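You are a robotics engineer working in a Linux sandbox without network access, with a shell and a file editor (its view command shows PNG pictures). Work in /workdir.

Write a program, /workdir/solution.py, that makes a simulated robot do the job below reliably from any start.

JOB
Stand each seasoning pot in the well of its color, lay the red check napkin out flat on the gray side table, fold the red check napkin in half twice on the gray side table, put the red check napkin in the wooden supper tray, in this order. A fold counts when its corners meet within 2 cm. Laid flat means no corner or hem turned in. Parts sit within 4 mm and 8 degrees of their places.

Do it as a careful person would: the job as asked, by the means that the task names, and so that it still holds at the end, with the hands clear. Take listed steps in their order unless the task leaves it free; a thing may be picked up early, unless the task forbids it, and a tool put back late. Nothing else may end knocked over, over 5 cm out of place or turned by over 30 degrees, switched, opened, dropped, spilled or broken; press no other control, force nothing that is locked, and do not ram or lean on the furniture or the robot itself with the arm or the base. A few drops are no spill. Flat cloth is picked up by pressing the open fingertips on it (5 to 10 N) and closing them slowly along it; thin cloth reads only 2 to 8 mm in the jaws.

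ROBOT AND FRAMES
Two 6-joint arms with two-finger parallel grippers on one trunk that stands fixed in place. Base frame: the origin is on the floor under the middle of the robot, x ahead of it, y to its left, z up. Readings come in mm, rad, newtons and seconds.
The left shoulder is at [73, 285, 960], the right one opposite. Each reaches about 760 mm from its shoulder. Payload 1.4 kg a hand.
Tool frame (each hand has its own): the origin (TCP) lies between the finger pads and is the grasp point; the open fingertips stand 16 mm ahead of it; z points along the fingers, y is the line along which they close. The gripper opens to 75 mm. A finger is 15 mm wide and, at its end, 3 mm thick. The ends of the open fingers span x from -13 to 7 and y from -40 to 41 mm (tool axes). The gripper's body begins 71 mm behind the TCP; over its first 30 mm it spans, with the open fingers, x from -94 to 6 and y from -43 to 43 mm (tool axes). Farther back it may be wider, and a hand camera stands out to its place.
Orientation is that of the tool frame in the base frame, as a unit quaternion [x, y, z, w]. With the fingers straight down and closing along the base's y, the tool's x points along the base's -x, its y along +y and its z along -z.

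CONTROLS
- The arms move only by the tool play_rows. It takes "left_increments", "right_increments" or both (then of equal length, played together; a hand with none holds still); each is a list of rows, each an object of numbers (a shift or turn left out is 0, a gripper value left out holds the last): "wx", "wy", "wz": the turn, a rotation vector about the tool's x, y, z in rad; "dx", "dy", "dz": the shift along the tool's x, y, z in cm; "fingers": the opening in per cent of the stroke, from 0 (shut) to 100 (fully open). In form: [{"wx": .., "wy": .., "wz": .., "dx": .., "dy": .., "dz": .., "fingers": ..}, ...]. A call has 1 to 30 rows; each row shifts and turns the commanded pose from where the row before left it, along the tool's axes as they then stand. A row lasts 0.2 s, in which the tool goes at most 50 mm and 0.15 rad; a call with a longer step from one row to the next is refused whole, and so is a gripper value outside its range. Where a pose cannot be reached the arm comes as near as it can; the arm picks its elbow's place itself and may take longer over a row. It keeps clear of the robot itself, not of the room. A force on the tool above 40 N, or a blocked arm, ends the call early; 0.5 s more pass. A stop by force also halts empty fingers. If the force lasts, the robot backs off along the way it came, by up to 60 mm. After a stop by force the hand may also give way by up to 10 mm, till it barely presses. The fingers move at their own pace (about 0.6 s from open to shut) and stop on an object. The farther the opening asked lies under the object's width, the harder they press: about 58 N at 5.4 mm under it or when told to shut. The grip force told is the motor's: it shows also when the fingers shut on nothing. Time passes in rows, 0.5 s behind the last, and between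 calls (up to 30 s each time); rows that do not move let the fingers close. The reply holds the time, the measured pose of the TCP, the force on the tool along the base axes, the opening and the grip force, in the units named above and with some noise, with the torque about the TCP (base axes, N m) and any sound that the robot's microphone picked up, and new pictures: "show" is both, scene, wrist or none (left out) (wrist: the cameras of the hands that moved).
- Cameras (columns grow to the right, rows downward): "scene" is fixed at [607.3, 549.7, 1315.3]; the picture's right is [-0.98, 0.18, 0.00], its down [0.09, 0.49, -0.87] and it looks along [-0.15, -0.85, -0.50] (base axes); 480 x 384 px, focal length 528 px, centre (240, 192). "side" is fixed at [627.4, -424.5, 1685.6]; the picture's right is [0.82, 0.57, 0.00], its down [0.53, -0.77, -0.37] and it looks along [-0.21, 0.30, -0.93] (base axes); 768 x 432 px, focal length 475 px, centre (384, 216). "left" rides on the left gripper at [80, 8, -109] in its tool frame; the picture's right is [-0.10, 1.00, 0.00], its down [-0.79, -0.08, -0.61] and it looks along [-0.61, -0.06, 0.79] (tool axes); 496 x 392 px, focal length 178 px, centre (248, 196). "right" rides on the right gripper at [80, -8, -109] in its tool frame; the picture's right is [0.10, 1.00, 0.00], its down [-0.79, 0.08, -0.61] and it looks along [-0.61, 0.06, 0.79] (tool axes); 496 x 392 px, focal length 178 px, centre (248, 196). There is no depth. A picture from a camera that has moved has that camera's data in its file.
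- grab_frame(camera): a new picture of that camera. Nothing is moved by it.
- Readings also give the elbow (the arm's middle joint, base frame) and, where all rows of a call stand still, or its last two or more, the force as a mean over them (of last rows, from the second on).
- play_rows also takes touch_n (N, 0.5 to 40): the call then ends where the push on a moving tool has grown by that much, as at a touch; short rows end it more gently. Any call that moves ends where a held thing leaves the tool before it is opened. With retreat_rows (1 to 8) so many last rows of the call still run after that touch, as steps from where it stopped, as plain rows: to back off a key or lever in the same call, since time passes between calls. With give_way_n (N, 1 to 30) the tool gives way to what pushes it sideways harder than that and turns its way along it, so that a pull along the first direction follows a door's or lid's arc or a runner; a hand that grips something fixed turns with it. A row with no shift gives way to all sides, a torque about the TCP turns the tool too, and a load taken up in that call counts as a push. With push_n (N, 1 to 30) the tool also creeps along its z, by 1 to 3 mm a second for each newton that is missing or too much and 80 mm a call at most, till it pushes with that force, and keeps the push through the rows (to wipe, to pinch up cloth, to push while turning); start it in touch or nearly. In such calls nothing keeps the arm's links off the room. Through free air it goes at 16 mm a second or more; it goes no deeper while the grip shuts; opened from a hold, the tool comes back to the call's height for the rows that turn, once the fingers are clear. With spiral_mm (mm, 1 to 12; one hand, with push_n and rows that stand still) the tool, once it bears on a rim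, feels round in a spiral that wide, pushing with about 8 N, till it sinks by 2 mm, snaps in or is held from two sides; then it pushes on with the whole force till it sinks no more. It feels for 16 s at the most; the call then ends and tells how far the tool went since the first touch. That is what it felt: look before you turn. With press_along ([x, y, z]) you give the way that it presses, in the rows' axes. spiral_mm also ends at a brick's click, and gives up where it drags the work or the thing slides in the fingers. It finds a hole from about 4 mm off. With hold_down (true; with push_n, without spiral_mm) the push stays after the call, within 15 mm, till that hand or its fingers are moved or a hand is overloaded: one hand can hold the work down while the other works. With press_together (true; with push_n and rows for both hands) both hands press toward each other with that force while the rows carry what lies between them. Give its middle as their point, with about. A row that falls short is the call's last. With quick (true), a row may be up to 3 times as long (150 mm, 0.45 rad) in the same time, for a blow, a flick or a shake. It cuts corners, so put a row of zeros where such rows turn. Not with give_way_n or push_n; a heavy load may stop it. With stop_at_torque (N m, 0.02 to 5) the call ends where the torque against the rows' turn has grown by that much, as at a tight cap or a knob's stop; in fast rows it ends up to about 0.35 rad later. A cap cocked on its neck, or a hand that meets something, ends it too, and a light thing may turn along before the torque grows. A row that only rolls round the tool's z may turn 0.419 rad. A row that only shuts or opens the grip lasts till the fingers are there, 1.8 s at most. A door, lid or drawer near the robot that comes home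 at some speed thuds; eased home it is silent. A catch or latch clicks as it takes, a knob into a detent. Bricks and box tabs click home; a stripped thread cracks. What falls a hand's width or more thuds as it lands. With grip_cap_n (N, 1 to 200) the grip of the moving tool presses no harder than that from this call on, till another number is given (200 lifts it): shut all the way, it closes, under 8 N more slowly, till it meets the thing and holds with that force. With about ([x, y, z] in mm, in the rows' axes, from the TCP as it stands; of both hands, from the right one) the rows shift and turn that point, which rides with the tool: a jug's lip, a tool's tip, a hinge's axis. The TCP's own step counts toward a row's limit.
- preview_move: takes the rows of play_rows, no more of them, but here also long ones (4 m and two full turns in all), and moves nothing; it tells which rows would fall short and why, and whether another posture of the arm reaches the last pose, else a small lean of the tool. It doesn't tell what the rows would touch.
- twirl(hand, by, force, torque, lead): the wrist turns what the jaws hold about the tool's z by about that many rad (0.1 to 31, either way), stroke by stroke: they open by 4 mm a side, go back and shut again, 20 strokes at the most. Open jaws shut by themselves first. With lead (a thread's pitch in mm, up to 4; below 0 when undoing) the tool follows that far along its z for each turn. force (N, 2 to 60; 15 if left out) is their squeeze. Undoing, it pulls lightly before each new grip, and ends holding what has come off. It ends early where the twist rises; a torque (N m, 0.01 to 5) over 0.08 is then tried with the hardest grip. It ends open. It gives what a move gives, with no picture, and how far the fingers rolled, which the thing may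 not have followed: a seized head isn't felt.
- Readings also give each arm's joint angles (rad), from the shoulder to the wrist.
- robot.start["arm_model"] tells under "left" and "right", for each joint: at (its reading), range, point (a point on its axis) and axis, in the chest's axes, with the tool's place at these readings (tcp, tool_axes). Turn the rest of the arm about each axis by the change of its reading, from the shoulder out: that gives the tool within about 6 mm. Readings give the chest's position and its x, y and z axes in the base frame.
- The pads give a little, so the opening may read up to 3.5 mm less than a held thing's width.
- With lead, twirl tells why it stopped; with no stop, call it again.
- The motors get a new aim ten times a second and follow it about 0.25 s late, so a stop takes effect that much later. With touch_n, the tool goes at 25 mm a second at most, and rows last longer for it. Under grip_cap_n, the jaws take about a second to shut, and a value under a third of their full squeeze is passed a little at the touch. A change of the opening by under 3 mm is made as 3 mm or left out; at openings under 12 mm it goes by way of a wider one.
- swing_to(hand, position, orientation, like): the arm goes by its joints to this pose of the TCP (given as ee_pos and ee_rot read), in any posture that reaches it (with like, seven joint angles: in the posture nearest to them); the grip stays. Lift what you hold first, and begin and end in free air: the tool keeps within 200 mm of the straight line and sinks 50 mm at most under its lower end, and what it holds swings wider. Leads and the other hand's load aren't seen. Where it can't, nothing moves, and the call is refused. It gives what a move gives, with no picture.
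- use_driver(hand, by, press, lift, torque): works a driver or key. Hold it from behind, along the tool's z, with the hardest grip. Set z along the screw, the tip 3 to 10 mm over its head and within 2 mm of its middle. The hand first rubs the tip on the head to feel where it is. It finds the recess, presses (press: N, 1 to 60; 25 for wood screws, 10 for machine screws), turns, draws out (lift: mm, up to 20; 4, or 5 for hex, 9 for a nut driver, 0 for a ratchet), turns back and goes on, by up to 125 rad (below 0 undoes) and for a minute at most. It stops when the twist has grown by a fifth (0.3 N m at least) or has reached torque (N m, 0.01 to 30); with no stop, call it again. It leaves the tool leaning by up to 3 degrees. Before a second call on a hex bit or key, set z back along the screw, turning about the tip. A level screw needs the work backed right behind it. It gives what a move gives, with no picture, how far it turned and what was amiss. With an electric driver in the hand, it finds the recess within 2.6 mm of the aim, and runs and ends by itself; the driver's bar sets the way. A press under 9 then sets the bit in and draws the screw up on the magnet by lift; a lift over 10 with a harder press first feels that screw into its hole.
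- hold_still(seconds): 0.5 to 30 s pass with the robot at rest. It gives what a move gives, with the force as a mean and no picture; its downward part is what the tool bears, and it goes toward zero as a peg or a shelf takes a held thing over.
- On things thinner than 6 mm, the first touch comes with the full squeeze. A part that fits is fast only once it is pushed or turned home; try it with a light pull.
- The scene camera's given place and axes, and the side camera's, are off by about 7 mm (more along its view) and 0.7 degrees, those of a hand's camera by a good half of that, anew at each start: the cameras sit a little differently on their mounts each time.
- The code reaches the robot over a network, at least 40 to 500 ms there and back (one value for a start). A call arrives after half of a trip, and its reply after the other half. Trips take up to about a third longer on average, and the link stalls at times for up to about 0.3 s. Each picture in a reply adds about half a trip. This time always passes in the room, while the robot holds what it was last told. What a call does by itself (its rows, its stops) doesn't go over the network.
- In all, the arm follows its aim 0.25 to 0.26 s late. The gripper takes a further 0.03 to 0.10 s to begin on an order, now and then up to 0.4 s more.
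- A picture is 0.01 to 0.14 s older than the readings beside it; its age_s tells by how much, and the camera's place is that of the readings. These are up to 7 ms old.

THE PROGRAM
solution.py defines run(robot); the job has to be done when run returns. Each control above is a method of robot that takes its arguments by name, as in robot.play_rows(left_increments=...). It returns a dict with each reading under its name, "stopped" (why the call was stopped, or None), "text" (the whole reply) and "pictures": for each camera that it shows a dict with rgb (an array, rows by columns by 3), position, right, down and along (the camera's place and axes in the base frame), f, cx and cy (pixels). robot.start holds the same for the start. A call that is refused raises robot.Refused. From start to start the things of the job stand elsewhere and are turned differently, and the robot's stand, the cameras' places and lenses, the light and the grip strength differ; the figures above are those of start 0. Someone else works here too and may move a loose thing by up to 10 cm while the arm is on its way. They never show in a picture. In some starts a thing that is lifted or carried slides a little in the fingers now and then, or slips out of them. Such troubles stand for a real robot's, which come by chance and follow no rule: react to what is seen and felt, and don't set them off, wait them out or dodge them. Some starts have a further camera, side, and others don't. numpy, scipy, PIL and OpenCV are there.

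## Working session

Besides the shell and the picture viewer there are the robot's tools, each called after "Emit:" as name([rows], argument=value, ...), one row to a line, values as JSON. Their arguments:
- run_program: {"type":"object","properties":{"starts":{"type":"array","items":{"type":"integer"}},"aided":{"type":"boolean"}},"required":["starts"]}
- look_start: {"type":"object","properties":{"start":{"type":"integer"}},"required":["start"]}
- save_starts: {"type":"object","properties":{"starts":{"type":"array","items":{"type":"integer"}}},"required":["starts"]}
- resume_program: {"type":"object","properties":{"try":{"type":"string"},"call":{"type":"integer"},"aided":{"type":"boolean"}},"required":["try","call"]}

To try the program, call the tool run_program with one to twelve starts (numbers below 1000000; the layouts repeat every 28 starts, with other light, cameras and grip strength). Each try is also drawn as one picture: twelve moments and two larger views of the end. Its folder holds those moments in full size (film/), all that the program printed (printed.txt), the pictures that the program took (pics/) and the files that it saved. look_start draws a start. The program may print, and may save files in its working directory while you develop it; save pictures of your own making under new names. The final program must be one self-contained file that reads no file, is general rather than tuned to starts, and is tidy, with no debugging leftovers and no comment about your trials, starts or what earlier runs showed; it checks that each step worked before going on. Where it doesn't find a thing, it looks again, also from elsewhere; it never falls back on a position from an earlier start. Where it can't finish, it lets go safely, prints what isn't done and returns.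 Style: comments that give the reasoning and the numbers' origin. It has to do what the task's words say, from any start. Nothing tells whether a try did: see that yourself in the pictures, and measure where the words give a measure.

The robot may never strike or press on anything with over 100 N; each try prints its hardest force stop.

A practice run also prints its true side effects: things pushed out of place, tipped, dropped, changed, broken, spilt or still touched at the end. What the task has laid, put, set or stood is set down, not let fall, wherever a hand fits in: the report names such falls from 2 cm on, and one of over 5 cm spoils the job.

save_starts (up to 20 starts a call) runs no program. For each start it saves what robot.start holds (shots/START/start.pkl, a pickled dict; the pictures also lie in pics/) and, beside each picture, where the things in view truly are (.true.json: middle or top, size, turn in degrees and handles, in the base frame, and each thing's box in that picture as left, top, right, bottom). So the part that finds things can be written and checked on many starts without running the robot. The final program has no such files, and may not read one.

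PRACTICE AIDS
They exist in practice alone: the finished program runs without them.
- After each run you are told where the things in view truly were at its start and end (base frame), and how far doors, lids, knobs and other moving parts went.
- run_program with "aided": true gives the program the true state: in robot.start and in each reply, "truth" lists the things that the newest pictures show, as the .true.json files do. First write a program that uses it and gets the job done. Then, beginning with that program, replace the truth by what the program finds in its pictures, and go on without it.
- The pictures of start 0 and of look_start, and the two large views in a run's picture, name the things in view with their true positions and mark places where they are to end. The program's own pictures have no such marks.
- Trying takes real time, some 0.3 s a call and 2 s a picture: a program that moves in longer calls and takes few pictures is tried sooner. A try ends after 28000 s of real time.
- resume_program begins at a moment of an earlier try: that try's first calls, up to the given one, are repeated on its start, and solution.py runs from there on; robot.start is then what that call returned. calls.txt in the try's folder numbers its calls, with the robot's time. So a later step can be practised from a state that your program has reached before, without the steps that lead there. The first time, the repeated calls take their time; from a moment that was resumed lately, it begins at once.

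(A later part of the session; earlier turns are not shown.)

```bash
cd /workdir; cat src/75_spread.py src/80_fold.py
```

```text
# ------------------------------------------------------- spreading the napkin
TABLE_FRONT = -250.0      # in the room's frame, as are all places below
FREE_MIDDLES = (313, 335, 352)   # y of the napkin's middle: between the tray and the neighbours, or more to the left
HANG_Z = 1040.0           # the napkin's length over the table
LEAST_SPAN = 85.0         # between two pinches, which only hands that lean apart can manage
CORNER_INSET = 55.0       # a pinch nearer to a corner leaves it curled
# The ways of the fingertips (x, height) that lay a hanging napkin down, away from the robot (1) or
# towards it (-1). They go farther than its length, so that its trailing hem is dragged straight.
LAYING = {1: ((-262, 297), (-258, 215), (-228, 140), (-170, 80), (-100, 42), (-35, 20), (10, 12), (34, 6)),
          -1: ((60, 297), (70, 215), (15, 185), (-50, 140), (-115, 80), (-165, 28), (-198, 12), (-228, 6))}
LIKING = {1: 60, -1: -80}   # only the way out passes over the table's edge, which irons the napkin
STROKE = 62.0             # the cloth in a pinch's ridge, and on from there towards the corner
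HEAP_LAYING = ((50, 297), (60, 215), (15, 175), (-60, 125), (-125, 60), (-170, 12))


def survey_cloth(rig):
    """These views cover the free table from both sides, without the hand in the way."""
    views = []
    rig.grip({hand: 75 for hand in SIDE})
    rig.park_both()
    for hand, tour in (("left", [(-20, 410, -15)]), ("right", [(-150, 300, 5), (-40, 280, 10), (70, 320, 15)])):
        poses = [rig.vantage(hand, place(rig.room, [x, y, TABLE_Z]), 960, heading, 0) for x, y, heading in tour]
        views += [rig.look_from(hand, pose) for pose in poses if pose]
        rig.park(hand)
    return Sight(views, place(rig.room, [-290, 100, 0]), place(rig.room, [WALLS[0], 520, 0]), CLOTH_Z - 1)


class Hold:
    """Two points to pinch. The napkin is laid down with the side `out` ahead."""

    def __init__(self, merit, points, out, on_hem):
        self.merit, self.out, self.on_hem = merit, unit(at(out, 0)), on_hem
        self.points = [at(point, CLOTH_Z) for point in points]
        self.wide = on_hem and np.linalg.norm(points[1] - points[0]) > 160


def on_table(rig, points):
    return points[within(rig.room, np.c_[points, 0 * points[:, 0]])[:, 0] > TABLE_FRONT + 14]


def hem_holds(rig, sight):
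    """Holds on hems that lie in the open, as far apart as these can be followed."""
    for patch in sight.patches:
        for k, hem in enumerate(patch.hems):
            if len(hem) < 2:
                continue
            out = unit(np.mean([STEPS[k] @ patch.nodes[index][1] for index in hem], 0))
            along = np.array([-out[1], out[0]])
            line, ends, corners = [patch.nodes[index][0] for index in hem], np.zeros(2), np.zeros(2, bool)
            for i, sign in enumerate((-1, 1)):
                step, side = STEPS[(k + sign) % 4], patch.hems[(k + sign) % 4]
                last = max(hem, key=lambda index: step @ index)
                missing = step @ np.subtract(side[0], last) if len(side) > 1 else -1
                corners[i] = 0 <= missing < 5
                if corners[i]:
                    ends[i] = sign * patch.nodes[last][0] @ along + CHECK * (1 + missing) - CORNER_INSET
                else:
                    line += list(sight.outline(patch.nodes[last][0] + CHECK * out, sign * along, out) - CHECK * out)
                    ends[i] = max(sign * along @ point for point in line) - 12
            # A short straight edge without a corner may as well be a fold.
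            if not corners.any() and len(hem) < 10:
                continue
            if not corners.all():
                ends += corners * np.clip(135 - ends.sum(), 0, 12)
                ends -= ~corners * max(ends.sum() - (CHECK * CHECKS - 2 * CORNER_INSET), 0) / (~corners).sum()
            line = np.array(sorted(line, key=lambda point: point @ along))
            points = np.array([s * along + np.interp(s, line @ along, line @ out) * out for s in ends * [-1, 1]])
            if ends.sum() > LEAST_SPAN and len(on_table(rig, points)) == 2:
                yield Hold(7 * len(hem) + ends.sum() + 45 * corners.sum(), points, out, True)


def footprint(rig, sight):
    """Points of the table that have cloth on them. What stands up also hides the table behind it,
    but another piece of table in each view."""
    solid = np.all([(part.reddish > 0) | (part.seen < 1) for part in [sight] + sight.parts], 0)
    return on_table(rig, sight.xy[solid & (sight.cloth > 0)])


def heap_holds(rig, sight, inset):
    """Holds on any two ends of whatever lies there."""
    cloth = footprint(rig, sight)
    ends = [cloth[abs(s - s.max() + inset) < 19].mean(0) for s in circle(16) @ cloth.T]
    for i, j in zip(*np.triu_indices(16, 4)):
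        across = np.cross(UP, at(ends[j] - ends[i], 0))
        if j - i <= 12 and np.linalg.norm(across) > LEAST_SPAN and abs(unit(across)[0]) > 0.5:
            yield Hold(0.5 * np.linalg.norm(across), (ends[i], ends[j]), across * np.sign(across[0]), False)


def pair(middle, line, width, **options):
    """A station with both hands on a level line of this bearing, from the right hand to the left one."""
    return Station({hand: middle + SIDE[hand] * width / 2 * towards(line) for hand in SIDE},
                   rot_z(np.radians(line - 90)), **options)


class Spreading:
    """Lifting the napkin by a hold, stretching it, and laying it down in the direction `lead` at this y."""

    def __init__(self, rig, hold, lead, y):
        self.rig, self.hold, self.lead, self.y = rig, hold, lead, y
        self.care = 1 if hold.on_hem else 0.03
        self.across = 90 + np.degrees(rig.room[2])
        left = np.cross(UP, lead * hold.out) if hold.on_hem else towards(self.across)
        self.tips = dict(zip(SIDE, sorted(hold.points, key=lambda point: -point @ left)))

    def hanging(self, width):
        return pair(place(self.rig.room, [-110, self.y, HANG_Z]), self.across, width, care=0.4 * self.care)

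    def lifting(self, tips):
        """The napkin is peeled off the table before it is turned, since dragging it sideways would roll it up."""
        middle, chord = (tips["left"] + tips["right"]) / 2, tips["left"] - tips["right"]
        line, width, top = bearing(chord), np.linalg.norm(chord), self.hanging(0).tips["left"]
        peel = -self.hold.out if self.hold.on_hem else (top - middle) / 100
        points = [at(middle + back * peel, z) for back, z in ((0, 810), (20, 890), (45, 965), (70, HANG_Z))]
        turned = [pair(point, line, width, care=0.4 * self.care) for point in points]
        turned += [pair(points[-1] + s * (top - points[-1]), line + s * wrap(self.across - line), width, care=0.4 * self.care)
                   for s in (1 / 3, 2 / 3)]
        return turned + [self.hanging(width)]

    def laying(self, width):
        strokes = {hand: SIDE[hand] * STROKE * towards(self.across) for hand in SIDE}
        return [pair(place(self.rig.room, [x, self.y, CLOTH_Z + z]), self.across, width, care=self.care * (0.4 + ramp(z, 200, 50)),
                     strokes=strokes if z < 8 and self.hold.wide else ())
                for x, z in (LAYING[self.lead] if self.hold.on_hem else HEAP_LAYING)]

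    def plan(self):
        """Plan the whole way, and return its cost."""
        chord = self.tips["left"] - self.tips["right"]
        plan = abs(wrap(self.across - bearing(chord))) < 105 and plan_way(   # the arms cannot cross
            self.rig, taking(self.tips, rot_z(np.radians(bearing(chord) - 90)), self.care) + self.lifting(self.tips)
            + self.laying(np.linalg.norm(chord)), PINCH_OPENING)
        cost, self.way = plan or (BARRED, None)
        return cost

    def pull_taut(self):
        """Move the hands apart until they lag, which they do by 1 mm for each newton. Returns their span."""
        rig, width = self.rig, span(self.rig)
        while width < 330 and width - span(rig) < 7 and all(holds_cloth(rig, hand) for hand in SIDE):
            width += 12
            plan = plan_way(rig, [self.hanging(width)], 10, held=True)
            if not plan:
                break
            follow(rig, plan[1], step=12)
        LOG('   taut', round(width), round(span(rig)), rig.opening('left'), rig.opening('right'))
        return span(rig) - 3

    def run(self, sight):
        """False if the napkin could not be taken by this hold."""
        rig, hold = self.rig, self.hold
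        tips = take(rig, self.way[:2], PINCH_OPENING, sight if hold.on_hem else None,
                    partial(pinch, inward=-8 * hold.on_hem * hold.out))
        if not tips:
            return False
        up = self.lifting(tips)
        way = held_way(rig, up + self.laying(np.linalg.norm(tips["left"] - tips["right"])), PINCH_OPENING)
        if not way:
            let_go(rig, SIDE)
            return False
        follow(rig, way[:len(up)], step=25)
        width = self.pull_taut()
        DEBUG_LOOK(rig, 'taut')
        if not all(holds_cloth(rig, hand) for hand in SIDE):
            raise Trouble("the napkin has slipped")
        downs = (held_way(rig, self.laying(narrower), PINCH_OPENING) for narrower in np.arange(width, 70, -25))
        follow(rig, next(filter(None, downs), way[len(up):]), step=15)
        DEBUG_LOOK(rig, 'low')
        if hold.wide:
            # One hand smooths its corner while the other one holds the hem.
            unpinch(rig, "right", -STROKE * towards(self.across))
            press_cloth(rig, "right", [{}] * 3, 10, hold_down=True)
            unpinch(rig, "left", STROKE * towards(self.across))
            withdraw(rig, SIDE)
        else:
            let_go(rig, SIDE)
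        return True


def span(rig):
    return np.linalg.norm(tip(rig, "left") - tip(rig, "right"))


def choose_spreading(rig, sight, whim, failed):
    """The most promising way to spread the napkin that the arms can manage, or None. When the
    promising ones have not helped, chance gets a say of about `whim` in their merits."""
    options = [(hold.merit + LIKING[lead], hold, lead)
               for part in [sight] + sight.parts for hold in hem_holds(rig, part) for lead in (1, -1)]
    options += [(hold.merit, hold, -1) for hold in heap_holds(rig, sight, 31 + 6 * min(len(failed), 3))]
    options = [(merit + whim * rig.dice.normal(), hold, lead) for merit, hold, lead in options
               if all(np.linalg.norm(np.mean(hold.points, 0) - np.mean(other.points, 0)) > 18 for other in failed)]
    best = -np.inf, None
    for merit, hold, lead in sorted(options, key=lambda option: -option[0])[:30]:
        for y in FREE_MIDDLES if merit - 10 > best[0] else ():
            spreading = Spreading(rig, hold, lead, y)
            cost = spreading.plan()
            if cost < BARRED and merit - 0.6 * cost > best[0]:
                best = merit - 0.6 * cost, spreading
            if cost < 70:
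                break
    return best[1]


def cheapest(plans):
    plans = [plan for plan in plans if plan]
    LOG('   plans', [round(plan[0]) for plan in plans])
    return min(plans, key=lambda plan: plan[0])[1] if plans else None


def fetch(rig, sight):
    """Draw the napkin, by its leading part, to where both hands reach it."""
    cloth = footprint(rig, sight)
    shift = place(rig.room, [-110, FREE_MIDDLES[0], 0]) - at(cloth.mean(0), 0)
    point = at(cloth[cloth @ shift[:2] >= np.percentile(cloth @ shift[:2], 40)].mean(0), CLOTH_Z)
    ends = [point + 60 * UP, point + shift + 60 * UP, point + shift + 25 * unit(shift) + 15 * UP]
    way = cheapest(plan_way(rig, taking({hand: point}, np.eye(3), 0.02) + [Station({hand: end}, np.eye(3), 0.02) for end in ends],
                            PINCH_OPENING) for hand in SIDE)
    if not way or not take(rig, way[:1], PINCH_OPENING):
        return False
    follow(rig, way[1:])
    let_go(rig, way[0])
    return True


def set_down(rig):
    """After any trouble with the napkin: bring it down on the free table with one hand, and park both."""
    holding = [hand for hand in SIDE if holds_cloth(rig, hand)]
    for hand in SIDE:
        if hand not in holding[-1:]:
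            let_go(rig, [hand])
            rig.park(hand)
    for hand in holding[-1:]:
        start, end = tip(rig, hand), place(rig.room, [-130, FREE_MIDDLES[0] + 60 * SIDE[hand], CLOTH_Z + 15])
        points = [at(start, max(start[2], 900)), at(end + [120, 0, 0], max(start[2], 900)), end + [70, 0, 90], end]
        way = held_way(rig, [Station({hand: point}, np.eye(3), 0.02) for point in points], PINCH_OPENING)
        if not way:
            raise Trouble("there is no way to set the napkin down")
        follow(rig, way)
        let_go(rig, [hand])
        rig.park(hand)


# --------------------------------------------------------- folding the napkin
# A pinch across the line of a fold raises a ridge on it. Lifted by that, the napkin hangs in two
# equal halves, and it is laid down with the crease ahead, along this way (travel, height).
FOLD_LAYING = ((0, 165), (50, 142), (100, 122), (150, 85), (190, 35), (205, 9))
TRAY_LAYING = ((0, 165), (15, 135), (60, 115), (110, 80), (150, 35), (165, 9))


class Laying:
    """Taking a ridge of bearing `line` at `tips`, turning it by `turn`, and laying it down at `end`,
    going towards `lead`. The fingers tilt to point back along the cloth, which then need not bend."""

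    def __init__(self, rig, tips, line, turn, end, lead, tilt=40, profile=FOLD_LAYING):
        self.rig, self.line, self.turn, self.lead, self.tilt = rig, line, turn, lead, tilt
        self.points = [end + (s - profile[-1][0]) * towards(lead) + z * UP for s, z in profile]
        self.cost, self.way = plan_way(rig, taking(tips, rot_z(np.radians(line)), 10) + self.stations(tips), RIDGE_OPENING) or (BARRED, None)

    def stations(self, tips):
        middle = sum(tips.values()) / len(tips)

        def station(point, turned, tilted):
            R = rot_z(np.radians(turned * self.turn))
            frame = rot(np.radians(tilted * self.tilt) * np.cross(UP, towards(self.lead))) @ R @ rot_z(np.radians(self.line))
            return Station({hand: point + R @ (p - middle) for hand, p in tips.items()}, frame, 3)

        up = [station(at(middle + s * (self.points[0] - middle), z), s, 0) for s, z in ((0, 830), (0, 912), (1 / 3, 918), (2 / 3, 918))]
        return up + [station(point, 1, min(i / 3, 1)) for i, point in enumerate(self.points)]

    def run(self, sight, grab=take_crest):
        rig, hands = self.rig, list(self.way[-1])
        LOG('   lay', round(self.cost), 'turn', round(self.turn), 'lead', round(self.lead), within(rig.room, self.points[-1])[:2])
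        tips = take(rig, self.way[:len(hands)], RIDGE_OPENING, sight, grab)
        way = tips and held_way(rig, self.stations(tips), 20)
        if not way:
            if tips:
                let_go(rig, hands)
            return False
        follow(rig, way[:5], step=15)
        DEBUG_LOOK(rig, 'hang')
        follow(rig, way[5:], step=15)
        LOG('   end', [int(np.degrees(np.arcsin(rig.tool(hand)[1][2, 1]))) for hand in hands])
        let_go(rig, hands, 16)
        return True


def best(layings):
    layings = sorted(layings, key=lambda laying: laying.cost)
    LOG('   costs', [round(laying.cost) for laying in layings])
    return layings[0] if layings and layings[0].way else None


def grid_frame(patch, heading):
    """The middle of a patch, its step that leads towards `heading`, and how many of them lead to its last line."""
    lines = patch.lines()
    middle = (lines[:2] - lines[2:]) / 2
    k = (STEPS @ patch.around(middle, 5)[1] @ towards(heading)[:2]).argmax()
    return middle, STEPS[k], (lines[k] + lines[k - 2]) / 2


def folding(rig, tips, line, lead, ends):
    """The best way to fold along the line of this bearing, so that the crease comes to one of the `ends`."""
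    lead += np.degrees(rig.room[2])
    return best(Laying(rig, tips, line, wrap(2 * (lead + 90 - line)) / 2, place(rig.room, at(end, CLOTH_Z)), lead) for end in ends)


def first_fold(rig, sight, lead=180):
    patch = sight.patches[0]
    middle, left, _ = grid_frame(patch, 90)
    tips = {hand: at(patch.around(middle + SIDE[hand] * 8 * left)[0], CLOTH_Z) for hand in SIDE}
    LOG('FOLD1', patch.lines(), [within(rig.room, p)[:2] for p in tips.values()])
    laying = folding(rig, tips, bearing(tips["left"] - tips["right"]), lead, [(x, FREE_MIDDLES[0]) for x in ((-205, -175) if lead else (-80,))])
    return bool(laying) and laying.run(sight, pinch)


def second_fold(rig, sight, depth=3.0):
    patch = sight.patches[0]
    middle, out, half = grid_frame(patch, 0)
    point, steps = patch.around(middle + (half - depth) * out, 3)
    LOG('FOLD2', patch.lines(), within(rig.room, at(point, 0))[:2])
    x = within(rig.room, at(point, 0))[0]
    laying = folding(rig, {"right": at(point, CLOTH_Z + 1)}, bearing(out @ steps), -90, [(x, 225)])
    return bool(laying) and laying.run(sight)


def to_tray(rig, sight, bite=45, narrow=22, height=8):
    patch = sight.patches[0]
    middle, ahead, _ = grid_frame(patch, -90)
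    point, steps = patch.around(middle, 3)
    out = unit(at(ahead @ steps, 0))
    edge = at(point, CLOTH_Z + 1) + out * (sight.read(sight.cloth, at(point, 0) + np.arange(120)[:, None] * out) > 0.5).sum()
    LOG('TRAY', patch.lines(), within(rig.room, edge)[:2])
    opening = bite + 12
    lead = -90 + np.degrees(rig.cal.tray[2])
    laying = best(Laying(rig, {"right": edge - (bite - opening / 2) * out}, bearing(out) + 90, wrap(lead - bearing(out)),
                         place(rig.cal.tray, BAY + [0, -60, 4]), lead, tilt, TRAY_LAYING) for tilt in (25,))
    return bool(laying) and laying.run(sight, partial(take_crest, opening=opening, narrow=narrow, height=height))
```

```bash
cd /workdir; cat dev/e41.py; echo -----; cat dev/devtools.py; echo -----; cat dev/cloth3.py; echo ----; cat dev/e34.py; echo ----; cat dev/e39.py
```

```text
CAL_RUN = '076'
def shut(rig, hand, newtons, stride=12):
    for _ in range(4):
        press_cloth(rig, hand, closing(rig, hand, 0, stride), newtons)
        if not rig.reading['stopped']: break
def press_both(rig, rows, newtons):
    way = np.mean([press_way(h, tip(rig, h), rig.tool(h)[1]) @ rig.tool(h)[1] for h in rows], 0)
    rig.play(rows, push_n=newtons, press_along=unit(way).tolist())
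def take_both(rig, way, opening, newtons, sight):
    poses = way[-1]; points = {h: p + R @ TIP for h, (p, R) in poses.items()}
    for h, (p, R) in poses.items():
        rig.travel(h, (p + 70 * UP, R), opening=opening)
        shift, misfit = sight.shift_in(rig.look(h), points[h]); LOG('   close', h, shift[:2], round(misfit, 2))
        if misfit < 0.2: points[h] = points[h] + shift
        mark = p + R @ TIP; across = np.array([1., 0, 0]); aim_at = points[h]
        for _ in range(4):
            touch(rig, h, aim_at, R, opening, newtons)
            shift, misfit = sight.shift_in(rig.look(h), mark)
            miss = mark + shift - tip(rig, h); LOG('   stance', h, shift[:2], round(misfit, 2), 'miss', miss)
            if abs(miss @ across) < 1.3 or misfit > 0.3: break
            aim_at = aim_at + (miss @ across) * across
    return points
def second(rig, sight, sp):
    patch = sight.patches[0]
    middle, left, _ = grid_frame(patch, 90)
    tips = {hand: at(patch.around(middle + SIDE[hand] * sp['half'] * left)[0], CLOTH_Z + 1) for hand in SIDE}
    line = bearing(tips["left"] - tips["right"]); mid = (tips['left'] + tips['right']) / 2; x, y = within(rig.room, mid)[:2]
    width = np.linalg.norm(tips['left'] - tips['right']) + sp['stretch']
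    LOG('FOLD2', patch.lines(), [within(rig.room, p)[:2] for p in tips.values()], line)
    def st(x, z, tilt):
        frame = rot_y(np.radians(tilt)) @ rot_z(np.pi / 2)
        return Station({h: W(rig, x, y + SIDE[h] * width / 2, CLOTH_Z + z) for h in SIDE}, frame, 6)
    ups = [st(x, 70, 0), st(x, 170, 0), st((x - 280) / 2, 170, 0)]
    lay = [st(x, z, sp['tilt'] * s) for x, z, s in sp['way']]
    first = Station(tips, rot_z(np.radians(line)), 20, {h: 50 * UP for h in SIDE})
    cost, way = plan_way(rig, [first] + ups + lay, sp['opening'], margin=6)
    LOG('cost', cost, [[ANGLES(p[h][1]) for p in way[::2]] for h in SIDE])
    if sp.get('first'):
        pts = take_both(rig, [{'left': way[0]['left']}], sp['opening'], sp['N'], sight)
        p, R = way[0]['right']; rig.travel('right', (p + 70 * UP, R), opening=sp['opening'])
        shift, misfit = sight.shift_in(rig.look('right'), tips['right']); LOG('   close', shift[:2], misfit)
        shut(rig, 'left', sp['N'])
        rig.move({'left': [tip_pose(pts['left'] + sp['first'] * UP, way[0]['left'][1])]}, step=10); DEBUG_LOOK(rig, 'first'); rig.look('right')
        touch(rig, 'right', tips['right'] + shift, R, sp.get('second', sp['opening']), sp['N'])
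        shut(rig, 'right', sp['N'])
    else:
        take_both(rig, way[:1], sp['opening'], sp['N'], sight)
        for _ in range(5):
            press_both(rig, {h: closing(rig, 'left', 0, sp.get('stride', 12)) for h in SIDE}, sp['N'])
            if not rig.reading['stopped']: break
    rig.move({h: [tip_pose(at(tip(rig, h), CLOTH_Z + 20), way[0][h][1])] for h in SIDE}, step=10)
    LOG('   pinched', [(tip(rig, h) - tips[h], rig.opening(h)) for h in SIDE])
    DEBUG_LOOK(rig, 'pinched'); rig.look('right')
    follow(rig, way[1:5], step=15); DEBUG_LOOK(rig, 'hang')
    for h in SIDE: rig.look(h)
    follow(rig, way[5:], step=12); DEBUG_LOOK(rig, 'low'); LOG('   span', span(rig), width)
    let_go(rig, SIDE, sp.get('release', 16))
def run(robot):
    rig = dev_start(robot)
    sp = NEXT(eval(open('/workdir/cache/specs').read())); LOG(sp)
    sight = survey_cloth(rig); a = CORN(rig, 'before')
    second(rig, sight, sp)
    rig.park_both(); rig.look_from('right', rig.vantage('right', W(rig, -120, 330, 740), 900, 5, 0))
    print({k: v for k, v in sp.items() if k != 'way'}, a[:2], CORN(rig, 'done'))
-----


# ---- development only
import pickle, time, os, json
np.set_printoptions(precision=1, suppress=True, linewidth=170)
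T0 = time.time()
def save_cal(rig): pickle.dump((rig.cal.state, rig.cal.cov, rig.fixed), open('cal.pkl', 'wb'))
import re
START = int(re.search(r'start(\d+)', os.getcwd()).group(1))
CAL_RUN = None
def dev_rig(robot):
    if robot.start['t'] == 0:
        rig = Rig(robot); rig.calibrate(); save_cal(rig)
        pickle.dump((rig.cal.state, rig.cal.cov, rig.fixed), open(f'/workdir/cache/{START}.pkl', 'wb'))
        return rig
    state, cov, fixed = pickle.load(open(f'/workdir/runs/{CAL_RUN}_start{START}/cal.pkl' if CAL_RUN else f'/workdir/cache/{START}.pkl', 'rb'))
    robot.start['pictures'] = {n: None for n in fixed}
    rig = Rig(robot); rig.cal.state, rig.cal.cov = state, cov; rig.room = rig.cal.tray.copy()
    rig.pots = {c: well_top(rig, c) for c in COLOURS}
    return rig
_look = Rig.look
_n = [0]
def _dev_look(self, name):
    g = self.robot.grab_frame(camera=name)
    view = View(name, g['pictures'][name], self.reading)
    self.cal.pose_view(view)
    if name in SIDE: view.hide_hand(view.tool, view.opening)
    _n[0] += 1; LAST_TRUTH[0] = g.get('truth')
    os.makedirs('views', exist_ok=True)
    pickle.dump(dict(name=name, picture=g['pictures'][name], reading={k: v for k, v in self.reading.items() if k not in ('pictures', 'truth', 'arm_model')}, camera=view.camera, tool=getattr(view, 'tool', None),
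                     tools={h: self.tool(h) for h in SIDE}, truth=g.get('truth'), tray=self.cal.tray.copy()), open(f'views/{_n[0]:03d}_{name}.pkl', 'wb'))
    return view
Rig.look = _dev_look
_logf = open('log.txt', 'a')
def LOG(*a): print(*a, file=_logf, flush=True)
def ANGLES(R):
    d = R @ [0, 1, 0]; return int(round(np.degrees(np.arctan2(-d[0], d[1])))), int(round(np.degrees(np.arccos(-R[2, 2]))))
def DEBUG_HOVER(rig, colour, hover, foot):
    v = rig.look('right'); T = {t['name']: t for t in LAST_TRUTH[0] or [] if 'centre' in t}
    if colour + ' seasoning pot' in T and 'wooden supper tray' in T:
        W = np.array(T['wooden supper tray']['centre'][:2]) + WELLS[COLOURS.index(colour), :2]; P = T[colour + ' seasoning pot']
        p, R = rig.tool('right')
        LOG('hover', colour, 'true off', np.array(P['centre']) - at(W, 797.5), 'tilt', P['tilt'], 'tray', rig.cal.tray[:2] - T['wooden supper tray']['centre'][:2])
LAST_TRUTH = [None]
_play = Rig.play
def _dev_play(self, rows, **o):
    r = _play(self, rows, **o)
    if r: LOG('   STOP', list(rows), r[:90], self.reading['t'])
    if re.search('short|reach|itself|other', self.reading['text']): LOG('   TEXT', [l[:200] for l in self.reading['text'].split('\n') if re.search('short|reach|itself|other', l)])
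    snd = [l for l in self.reading['text'].split('\n') if 'sound' in l or 'heard' in l or 'thud' in l]
    if snd: LOG('   SOUND', snd, self.reading['t'])
    return r
Rig.play = _dev_play
-----


def W(rig, x, y, z): return place(rig.room, [x, y, z])
def NAP(rig, tag=''):
    t = {t['name']: t for t in LAST_TRUTH[0] or [] if 'centre' in t}.get('red check napkin')
    if t is None: LOG('   NAP', tag, None); return
    c = np.array(t['own_corners'], float); rig.corners = c; rig.open = t.get('lies_open') or 0
    LOG('NAP', tag, 'view', _n[0], (c - at(rig.room, 0)).round().astype(int).tolist(), t.get('lies_open'), t.get('top_z'), 'sides', np.linalg.norm(c - np.roll(c, 1, 0), axis=1).round().astype(int).tolist(), 't', rig.reading['t'], 'real', round(time.time() - T0), 'call', _calls[0])
    return c
def DEBUG_LOOK(rig, tag):
    rig.look('scene'); NAP(rig, tag)
_calls = [0]
def dev_start(robot):
    rig = dev_rig(robot)
    if robot.start['t'] == 0:
        try: seat_pots(rig)
        except Trouble as e: print('POTS', e)
        rig.park('right')
        pickle.dump((rig.cal.state, rig.cal.cov, rig.fixed), open(f'/workdir/cache/{START}.pkl', 'wb'))
    rig.handled = None; rig.grip({'right': 75}, grip_cap_n=200)
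    LOG('CLOTH'); return rig

def CORN(rig, tag):
    c = NAP(rig, tag)
    if c is None: return 'none'
    D = np.linalg.norm(c[:, None] - c[None], axis=2); d = np.sort(D[np.triu_indices(4, 1)])
    return d.round().astype(int).tolist()
def FLAT(rig):
    c = rig.corners
    return rig.open > 0.95 and np.linalg.norm(c - np.roll(c, 1, 0), axis=1).min() > 281
def NEXT(specs):
    f = '/workdir/cache/counter'; k = int(open(f).read()); open(f, 'w').write(str(k + 1)); LOG('SPEC', k); return specs[k % len(specs)]
def TRUE(rig, hand='scene'):
    g = rig.robot.grab_frame(camera=hand)
    return np.array([t for t in g['truth'] if t['name'] == 'red check napkin'][0]['own_corners'], float)
def edge_pinch(rig, hand, edge, inw, R, d, newtons):
    opening = d + 14
    p = edge + (d - opening / 2) * inw
    rig.travel(hand, tip_pose(p + 50 * UP, R), opening=opening)
    touch(rig, hand, p, R, opening, newtons)
    s = np.sign(R[:, 1] @ inw); n = 4
    press_cloth(rig, hand, [{"fingers": f / .75, 'dy': s * opening / n / 20} for f in np.linspace(opening, 0, n + 1)[1:]], newtons)
    p = at(tip(rig, hand), CLOTH_Z); rig.move({hand: [tip_pose(p + 8 * UP, R)]}, step=10)
    LOG('   edge', hand, rig.opening(hand), p - edge); rig.look(hand)
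    return p
----
def spread_until(rig, hist, ops=6):
    failed, whim, last = [], 0, 0
    for op in range(ops + 1):
        sight = survey_cloth(rig); found = sight.patches; NAP(rig, f'op{op}'); hist.append(rig.open)
        LOG('   patches', [len(p.nodes) for p in found], found and [len(h) for h in found[0].hems])
        if FLAT(rig) or op == ops: return sight
        n = len(found[0].nodes) if found else 0
        whim = 0 if n > last + 10 or op == 0 else whim + 25; last = max(last, n)
        try:
            sp = choose_spreading(rig, sight, whim, failed)
            if not sp: hist.append('fetch'); fetch(rig, sight); failed = []; continue
            hist.append(('wide' if sp.hold.wide else 'hem' if sp.hold.on_hem else 'heap') + '%+d' % sp.lead)
            LOG('OP', hist[-1], sp.y, [within(rig.room, p)[:2].round().tolist() for p in sp.hold.points])
            if sp.run(sight): failed = []
            else: failed.append(sp.hold); hist.append('miss')
        except Trouble as e:
            LOG('TROUBLE', e); hist.append('(' + str(e)[:40] + ')'); set_down(rig)
def run(robot):
    rig = dev_start(robot); hist = []
    try:
        sight = spread_until(rig, hist)
        if rig.open > 0.92:
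            hist.append(first_fold(rig, sight, 180 * (START % 2))); sight = survey_cloth(rig); hist.append(CORN(rig, 'fold1')[:2])
    except Trouble as e: LOG('TROUBLE', e); hist.append(str(e))
    print(*hist)
----
CAL_RUN = '076'
def swivel(rig, sight, turn, goal):
    patch = sight.patches[0]
    middle, left, _ = grid_frame(patch, 90); _, out, _ = grid_frame(patch, 0)
    centre, steps = patch.around(middle, 5); centre = at(centre, CLOTH_Z)
    line = bearing(left @ steps); turn = turn + 90 - line
    pins = {h: at(patch.around(middle + SIDE[h] * (7.5 * left - np.sign(turn) * 2.5 * out))[0], CLOTH_Z) for h in SIDE}
    def stations(depth):
        return [Station({h: centre + s * (goal - centre) + rot_z(np.radians(s * turn)) @ (p - centre) - depth[h] * UP for h, p in pins.items()},
                        rot_z(np.radians(line + s * turn)), 0.5) for s in np.linspace(0, 1, 7)]
    plan = plan_way(rig, stations({h: 0 for h in SIDE}), 10)
    LOG('SWIVEL', plan and round(plan[0]), plan and [[ANGLES(p[h][1]) for p in plan[1][::3]] for h in SIDE])
    way = plan[1]; depth = {}
    for h in SIDE:
        p, R = way[0][h]
        rig.travel(h, (p + 60 * UP, R), opening=0)
        rig.go({h: [(p + 8 * UP, R)]}, step=12); rig.settle(h, (p + 8 * UP, R), 1.5)
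        press_cloth(rig, h, [{}] * 6, 4); depth[h] = CLOTH_Z - tip(rig, h)[2] + 5
        LOG('   pin', h, tip(rig, h) - pins[h])
        rig.move({h: [(p + 15 * UP, R)]}, step=10)
    way = [{h: (p - depth[h] * UP, R) for h, (p, R) in poses.items()} for poses in way]
    for k in range(0, 7, 2):
        follow(rig, way[max(k - 1, 0):k + 1], step=8); LOG('   at', [(tip(rig, h) - (way[k][h][0] + way[k][h][1] @ TIP)) for h in SIDE])
    withdraw(rig, SIDE)
def run(robot):
    rig = dev_start(robot)
    sight = survey_cloth(rig); a = CORN(rig, 'before')
    swivel(rig, sight, 90, W(rig, -85, 330, CLOTH_Z))
    sight = survey_cloth(rig); print(a[:2], CORN(rig, 'turned')[:2])
```

```bash
cd /workdir; cat dev/e44.py; echo ------; cat dev/e38.py; echo -----; cat dev/full.sh; ls runs | tail -32 | tr '\n' ' '; for r in runs/08[0-9]* runs/09* runs/10*; do echo $r $(head -c 230 $r/printed.txt | tr '\n' ' '); done
```

```text
CAL_RUN = '076'
X = np.array([1., 0, 0]); Y = np.array([0, 1., 0])
def bite(rig, hand, edge, inw, R, d, newtons):
    opening = d + 14
    p = edge + (d - opening / 2) * inw
    touch(rig, hand, p, R, opening, newtons)
    s = np.sign(R[:, 1] @ inw)
    for _ in range(4):
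        o = min(rig.opening(hand), opening); n = 2 + int(o / 12)
        press_cloth(rig, hand, [{"fingers": f / .75, 'dy': s * o / n / 20} for f in np.linspace(o, 0, n + 1)[1:]], newtons)
        if not rig.reading['stopped']: break
    p = at(tip(rig, hand), CLOTH_Z); rig.move({hand: [tip_pose(p + 8 * UP, R)]}, step=10)
    LOG('   edge', hand, rig.opening(hand), p - edge)
    return p
def page(rig, sight, sp):
    patch = sight.patches[0]
    middle, left, _ = grid_frame(patch, 90); _, out, half = grid_frame(patch, 180)
    inw = -unit(at(out @ patch.around(middle, 6)[1], 0)); side = np.cross(UP, inw)
    def reach(p, d): return p + d * (sight.read(sight.cloth, p + np.arange(120)[:, None] * d) > 0.5).sum()
    c = at(patch.around(middle + (half - 1.5) * out)[0], CLOTH_Z)
    E = {h: reach(reach(c, SIDE[h] * side) - SIDE[h] * sp['inset'] * side, -inw) for h in SIDE}
    tips = {h: E[h] + sp['bite'] / 2 * inw for h in SIDE}
    width = np.linalg.norm(E['left'] - E['right']); x0, y = within(rig.room, (E['left'] + E['right']) / 2)[:2]
    LOG('FOLD2', [within(rig.room, p)[:2] for p in E.values()], width)
    def st(x, z, tilt=0, care=3, y=y):
        return Station({h: W(rig, x, y + SIDE[h] * width / 2, CLOTH_Z + z) for h in SIDE}, rot_y(np.radians(tilt)) @ rot_z(np.pi / 2), care)
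    ups = [st(x0 + 35, 60), st(x0 + 70, 160, -15), st(x0 + 100, 250, -20, .5), st(x0 + 90, 285, -20, .5), st(-280, 285, -10, .5), st(-280, 190, 0, 1)]
    out = [st(x, z) for x, z in sp['out']]; back = [st(x, z, t) for x, z, t in sp['back']]
    first = Station(tips, rot_z(np.radians(bearing(side))), 20, {h: 50 * UP for h in SIDE})
    cost, way = plan_way(rig, [first] + ups + out + back, 44, margin=4)
    LOG('cost', cost, [[ANGLES(p[h][1]) for p in way[::2]] for h in SIDE])
    for h in SIDE:
        R = way[0][h][1]
        rig.travel(h, tip_pose(tips[h] + 70 * UP, R), opening=sp['bite'] + 14)
        shift, misfit = sight.shift_in(rig.look(h), tips[h]); LOG('   close', h, shift[:2], round(misfit, 2))
        bite(rig, h, E[h] + shift * (misfit < .2), inw, R, sp['bite'], sp['N'])
    DEBUG_LOOK(rig, 'pinched')
    k = 1 + len(ups)
    follow(rig, way[1:k], step=18); DEBUG_LOOK(rig, 'hang')
    follow(rig, way[k:k + len(out)], step=14); DEBUG_LOOK(rig, 'laid')
    follow(rig, way[k + len(out):], step=14); DEBUG_LOOK(rig, 'lifted'); rig.look('right')
    c = TRUE(rig, 'right'); c = c[np.argsort(c[:, 2])]; low = c[:2].mean(0); high = c[2:].mean(0)
    tips = {h: tip(rig, h) for h in SIDE}; LOG('   tips', [within(rig.room, p) for p in tips.values()])
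    d = at([low[0] + 3 + sp['short'] - tips['right'][0], low[1] - high[1]], 0)
    sts = [Station({h: at(p + s * d, CLOTH_Z + z) for h, p in tips.items()}, rot_y(np.radians(sp['tilt'])) @ rot_z(np.pi / 2), 5) for s, z in ((.7, 35), (1, sp['z']))]
    way = plan_way(rig, sts, 20, held=True)[1]
    follow(rig, way, step=12)
    for h in SIDE: rig.settle(h, way[-1][h], 1.5)
    DEBUG_LOOK(rig, 'low'); rig.look('right')
    let_go(rig, SIDE, sp['release'])
def run(robot):
    rig = dev_start(robot)
    sp = NEXT(eval(open('/workdir/cache/specs').read())); LOG(sp)
    sight = survey_cloth(rig); a = CORN(rig, 'before')
    page(rig, sight, sp)
    rig.park_both(); rig.look_from('right', rig.vantage('right', W(rig, -120, 330, 740), 900, 5, 0))
    print({k: v for k, v in sp.items() if k not in ('out', 'back')}, a[:2], CORN(rig, 'done'))
------
CAL_RUN = '076'
X = np.array([1., 0, 0]); Y = np.array([0, 1., 0])
def RT(hand, lean, tilt):   # closing along x; tilt>0: fingers point to +x
    return rot_y(-np.radians(tilt)) @ aim(-90 * SIDE[hand], lean)
def tow(rig, hand, point, shift):
    R = aim(0, 12)
    rig.travel(hand, tip_pose(point + 50 * UP, R), opening=75)
    touch(rig, hand, point, R, 75, 5)
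    n = int(np.linalg.norm(shift) / 5) + 1; d = shift @ rig.tool(hand)[1] / 10 / n
    press_cloth(rig, hand, [dict(dx=d[0], dy=d[1], dz=d[2])] * n, 5)
    rig.rise([hand], 70); rig.look(hand)
def face_grip(rig, hand, point, R, opening=56):
    """point: on the table's edge"""
    n = R[:, 1] * np.sign(R[2, 1])
    low = point - 6 * X - 20 * UP + opening / 2 * n
    rig.travel(hand, tip_pose(low - 25 * X + 90 * UP, R), opening=opening)
    rig.go({hand: [tip_pose(low - 28 * X, R), tip_pose(low, R)]}, step=15); rig.settle(hand, tip_pose(low, R), 1.5); rig.look(hand)
    end = point - 5 * X + 2 * UP; k = 8; d = (end - low) @ rig.tool(hand)[1] / 10 / k
    rig.play({hand: [dict(dx=d[0], dy=d[1], dz=d[2], fingers=o / .75) for o in np.linspace(opening, 0, k + 1)[1:]]})
    LOG('   edge', hand, rig.opening(hand), within(rig.room, tip(rig, hand))); rig.look(hand)
    return end
def run(robot):
    rig = dev_start(robot)
    sp = NEXT(eval(open('/workdir/cache/specs').read())); LOG(sp)
    c = TRUE(rig) + [3, 0, 0]; order = np.argsort(c[:, 0]); near = c[order[:2]]; edge = W(rig, -250, 0, 0)[0]
    yl = near[:, 1].min() - 8; yr = c[order[2:], 1].mean() - 125; x0 = near[:, 0].mean()
    tow(rig, 'right', at([x0 + 55, (yl + yr) / 2], CLOTH_Z), (edge - sp['over'] - x0) * X); rig.park('right'); DEBUG_LOOK(rig, 'towed')
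    L, TL = sp['lean'], sp['tilt0']; P = {}
    for hand, y in zip(SIDE, (yl, yr)):
        for dx in (-50, 0, 50): LOG('   allows', hand, dx, rig.allows({hand: [tip_pose(at([edge + dx - 15, y], 830), RT(hand, L, TL)), tip_pose(at([edge + dx - 15, y], 740), RT(hand, L, TL))]}))
    for hand, y in zip(SIDE, (yl, yr)):
        P[hand] = face_grip(rig, hand, at([edge, y], TABLE_Z), RT(hand, L, TL))
    DEBUG_LOOK(rig, 'bitten')
    follow(rig, [{h: tip_pose(P[h] + dx * X + z * UP, RT(h, L, t)) for h in SIDE} for dx, z, t in ((0, 40, TL), (5, 90, 30), (15, 130, 15))], step=15)
    DEBUG_LOOK(rig, 'up'); c = TRUE(rig) + [3, 0, 0]; far = c[order[2:]].mean(0)
    T = {h: at([far[0] - sp['short'], P[h][1]], CLOTH_Z) for h in SIDE}
    way = [{h: tip_pose(T[h] + dx * X + (z + sp['z']) * UP, RT(h, L, sp['tilt'] * s)) for h in SIDE} for dx, z, s in ((-80, 112, 0), (-45, 88, .5), (-15, 50, 1), (0, 0, 1))]
    follow(rig, way, step=15)
    for h in SIDE: rig.settle(h, way[-1][h], 1.5)
    DEBUG_LOOK(rig, 'over'); LOG('   tips', [within(rig.room, tip(rig, h)) for h in SIDE])
    for h in SIDE: rig.look(h)
    for opening, dx, dz in sp['release']:
        n = 5; o0 = {h: rig.opening(h) for h in SIDE}; rows = {}
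        for h in SIDE:
            d = (dx * X + dz * UP) @ rig.tool(h)[1] / 10 / n
            rows[h] = [dict(dx=d[0], dy=d[1], dz=d[2], fingers=o / .75) for o in np.linspace(max(o0[h], min(opening, 12)), opening, n)]
        rig.play(rows); DEBUG_LOOK(rig, 'step')
        for h in SIDE: rig.look(h)
    rig.rise(SIDE, 50); 
    for h in SIDE: rig.look(h)
    rig.look('scene'); print(sp, CORN(rig, 'done'))
-----
#!/bin/bash
# full.sh N [first view]: logs and whole pictures of the last N runs
cd /workdir; rs=$(ls -d runs/* | tail -$1); date
for d in $rs; do cut -c1-${W:-130} $d/log.txt | grep -E "${G:-NAP [hld]|TROUBLE|STOP|slack|pinched|close|TEXT}" | sed 's/view [0-9]* //; s/\]\] .*/]]/'; echo; done
python3 - ${2:-5} $rs <<'P'
import cv2,numpy as np,pickle,glob,sys,os
rows=[]
for r in sys.argv[2:]:
    ims=[]
    for f in sorted(glob.glob(f'{r}/views/*'))[int(sys.argv[1]):]:
        d=pickle.load(open(f,'rb')); im=d['picture']['rgb'][...,::-1]
        im=im[20:300,90:406] if d['name'] in('left','right') else im[70:384,90:444]
        ims.append(cv2.resize(im,(237,210),interpolation=cv2.INTER_AREA))
    rows.append(np.hstack(ims[-int(os.environ.get("K",7)):]))
w=max(r.shape[1] for r in rows); cv2.imwrite('v.png',np.vstack([np.pad(x,((0,0),(0,w-x.shape[1]),(0,0))) for x in rows]))
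P
runs/081_start106 {'bite': 28, 'short': 20, 'z': 10, 'tilt': 0, 'release': [(30, 13, 0), (60, 15, 0), (60, 25, 0)]} [12, 35, 38, 40, 54, 64]
runs/082_start106 {'bite': 28, 'short': 20, 'z': 10, 'tilt': 0, 'release': [(30, 13, 0), (60, 15, 0), (60, 25, 0)]} [10, 16, 19, 35, 39, 43]
runs/083_start108 [7, 8] [6, 7]
runs/084_start108 {'half': 3.6, 'opening': 44, 'N': 6, 'lead': 0, 'x': -70} [6, 7] [6, 10, 17, 20, 25, 26]
runs/085_start108 {'half': 3.6, 'opening': 73, 'N': 8, 'lead': 0, 'x': -70} [6, 7] [13, 24, 73, 78, 86, 94]
runs/086_start108 {'half': 4.2, 'opening': 44, 'N': 6, 'stretch': 0, 'tilt': 40, 'way': ((-280, 170, 0), (-280, 70, 0.5), (-240, 45, 1), (-160, 22, 1), (-50, 10, 1))} [6, 7] [7, 28, 89, 90, 104, 107]
runs/087_start108 {'half': 4.2, 'opening': 34, 'N': 6, 'stretch': 0, 'tilt': 20, 'way': ((-280, 170, 0), (-280, 70, 0.5), (-240, 45, 1), (-160, 22, 1), (-50, 10, 1))} [6, 7] [3, 4, 92, 93, 96, 96]
runs/088_start108 {'half': 4.2, 'opening': 73, 'N': 10, 'stretch': 0, 'tilt': 30, 'way': ((-280, 170, 0), (-280, 70, 0.5), (-240, 45, 1), (-160, 22, 1), (-50, 10, 1))} [6, 7] [6, 15, 201, 203, 204, 207]
runs/089_start108 {'half': 4.2, 'opening': 73, 'N': 10, 'stretch': 0, 'tilt': 30, 'way': ((-280, 170, 0), (-280, 70, 0.5), (-240, 45, 1), (-160, 22, 1), (-50, 10, 1)), 'first': 30} [6, 7] [5, 12, 15, 16, 16, 24]
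runs/090_start108 {'half': 4.2, 'opening': 56, 'N': 16, 'stretch': 0, 'tilt': 30, 'way': ((-280, 170, 0), (-280, 70, 0.5), (-240, 45, 1), (-160, 22, 1), (-50, 10, 1))} [6, 7] [3, 13, 14, 65, 65, 67]
runs/094_start107 {'lean': 40, 'inset': 14, 'droop': 35, 'H': 215, 'opening': 56, 'N': 7, 'tilt': 35} [8, 13] [7, 12, 273, 278, 282, 286]
runs/095_start108 {'lean': -15, 'inset': 14, 'droop': 25, 'H': 215, 'opening': 56, 'N': 7, 'tilt': 35} [7, 8] [7, 8, 278, 282, 284, 289]
runs/096_start107 {'lean': 40, 'inset': 22, 'droop': 35, 'H': 215, 'opening': 56, 'N': 9, 'tilt': 35} [8, 13] [15, 18, 38, 43, 50, 57]
runs/097_start108 {'lean': -15, 'inset': 22, 'droop': 25, 'H': 215, 'opening': 56, 'N': 9, 'tilt': 35} [7, 8] [2, 4, 4, 54, 56, 57]
runs/098_start108 {'half': 4.0, 'opening': 60, 'N': 8, 'stretch': 0, 'tilt': 30, 'first': 25} [6, 7] [67, 85, 101, 101, 115, 185]
runs/099_start108 {'half': 4.0, 'opening': 60, 'N': 8, 'stretch': 0, 'tilt': 30, 'first': 8, 'second': 73} [6, 7] [21, 76, 80, 87, 91, 159]
runs/100_start108 {'half': 4.0, 'opening': 44, 'N': 8, 'stretch': 0, 'tilt': 30, 'first': 45, 'second': 73} [6, 7] [13, 16, 19, 21, 21, 27]
runs/101_start108 {'inset': 18, 'bite': 28, 'N': 8, 'short': 14, 'z': 7, 'tilt': -15, 'release': 30} [6, 7] [15, 29, 43, 113, 125, 142]
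runs/102_start108 {'half': 4.0, 'opening': 73, 'N': 8, 'stretch': 0, 'tilt': 35} [6, 7] [12, 16, 18, 32, 38, 45]
runs/103_start108 {'half': 3.5, 'opening': 73, 'N': 8, 'stretch': 6, 'tilt': 35} [6, 7] [6, 7, 14, 17, 20, 24]
runs/104_start108 {'half': 3.7, 'opening': 73, 'N': 6, 'stretch': 6, 'tilt': 35, 'stride': 6} [6, 7] [5, 13, 13, 19, 32, 33]
runs/105_start108 {'half': 3.5, 'opening': 73, 'N': 9, 'stretch': 6, 'tilt': 35} [6, 7] [4, 20, 21, 24, 40, 43]
runs/106_start108 {'half': 3.7, 'opening': 73, 'N': 9, 'stretch': 12, 'tilt': 35} [6, 7] [10, 16, 20, 28, 33, 42]
```

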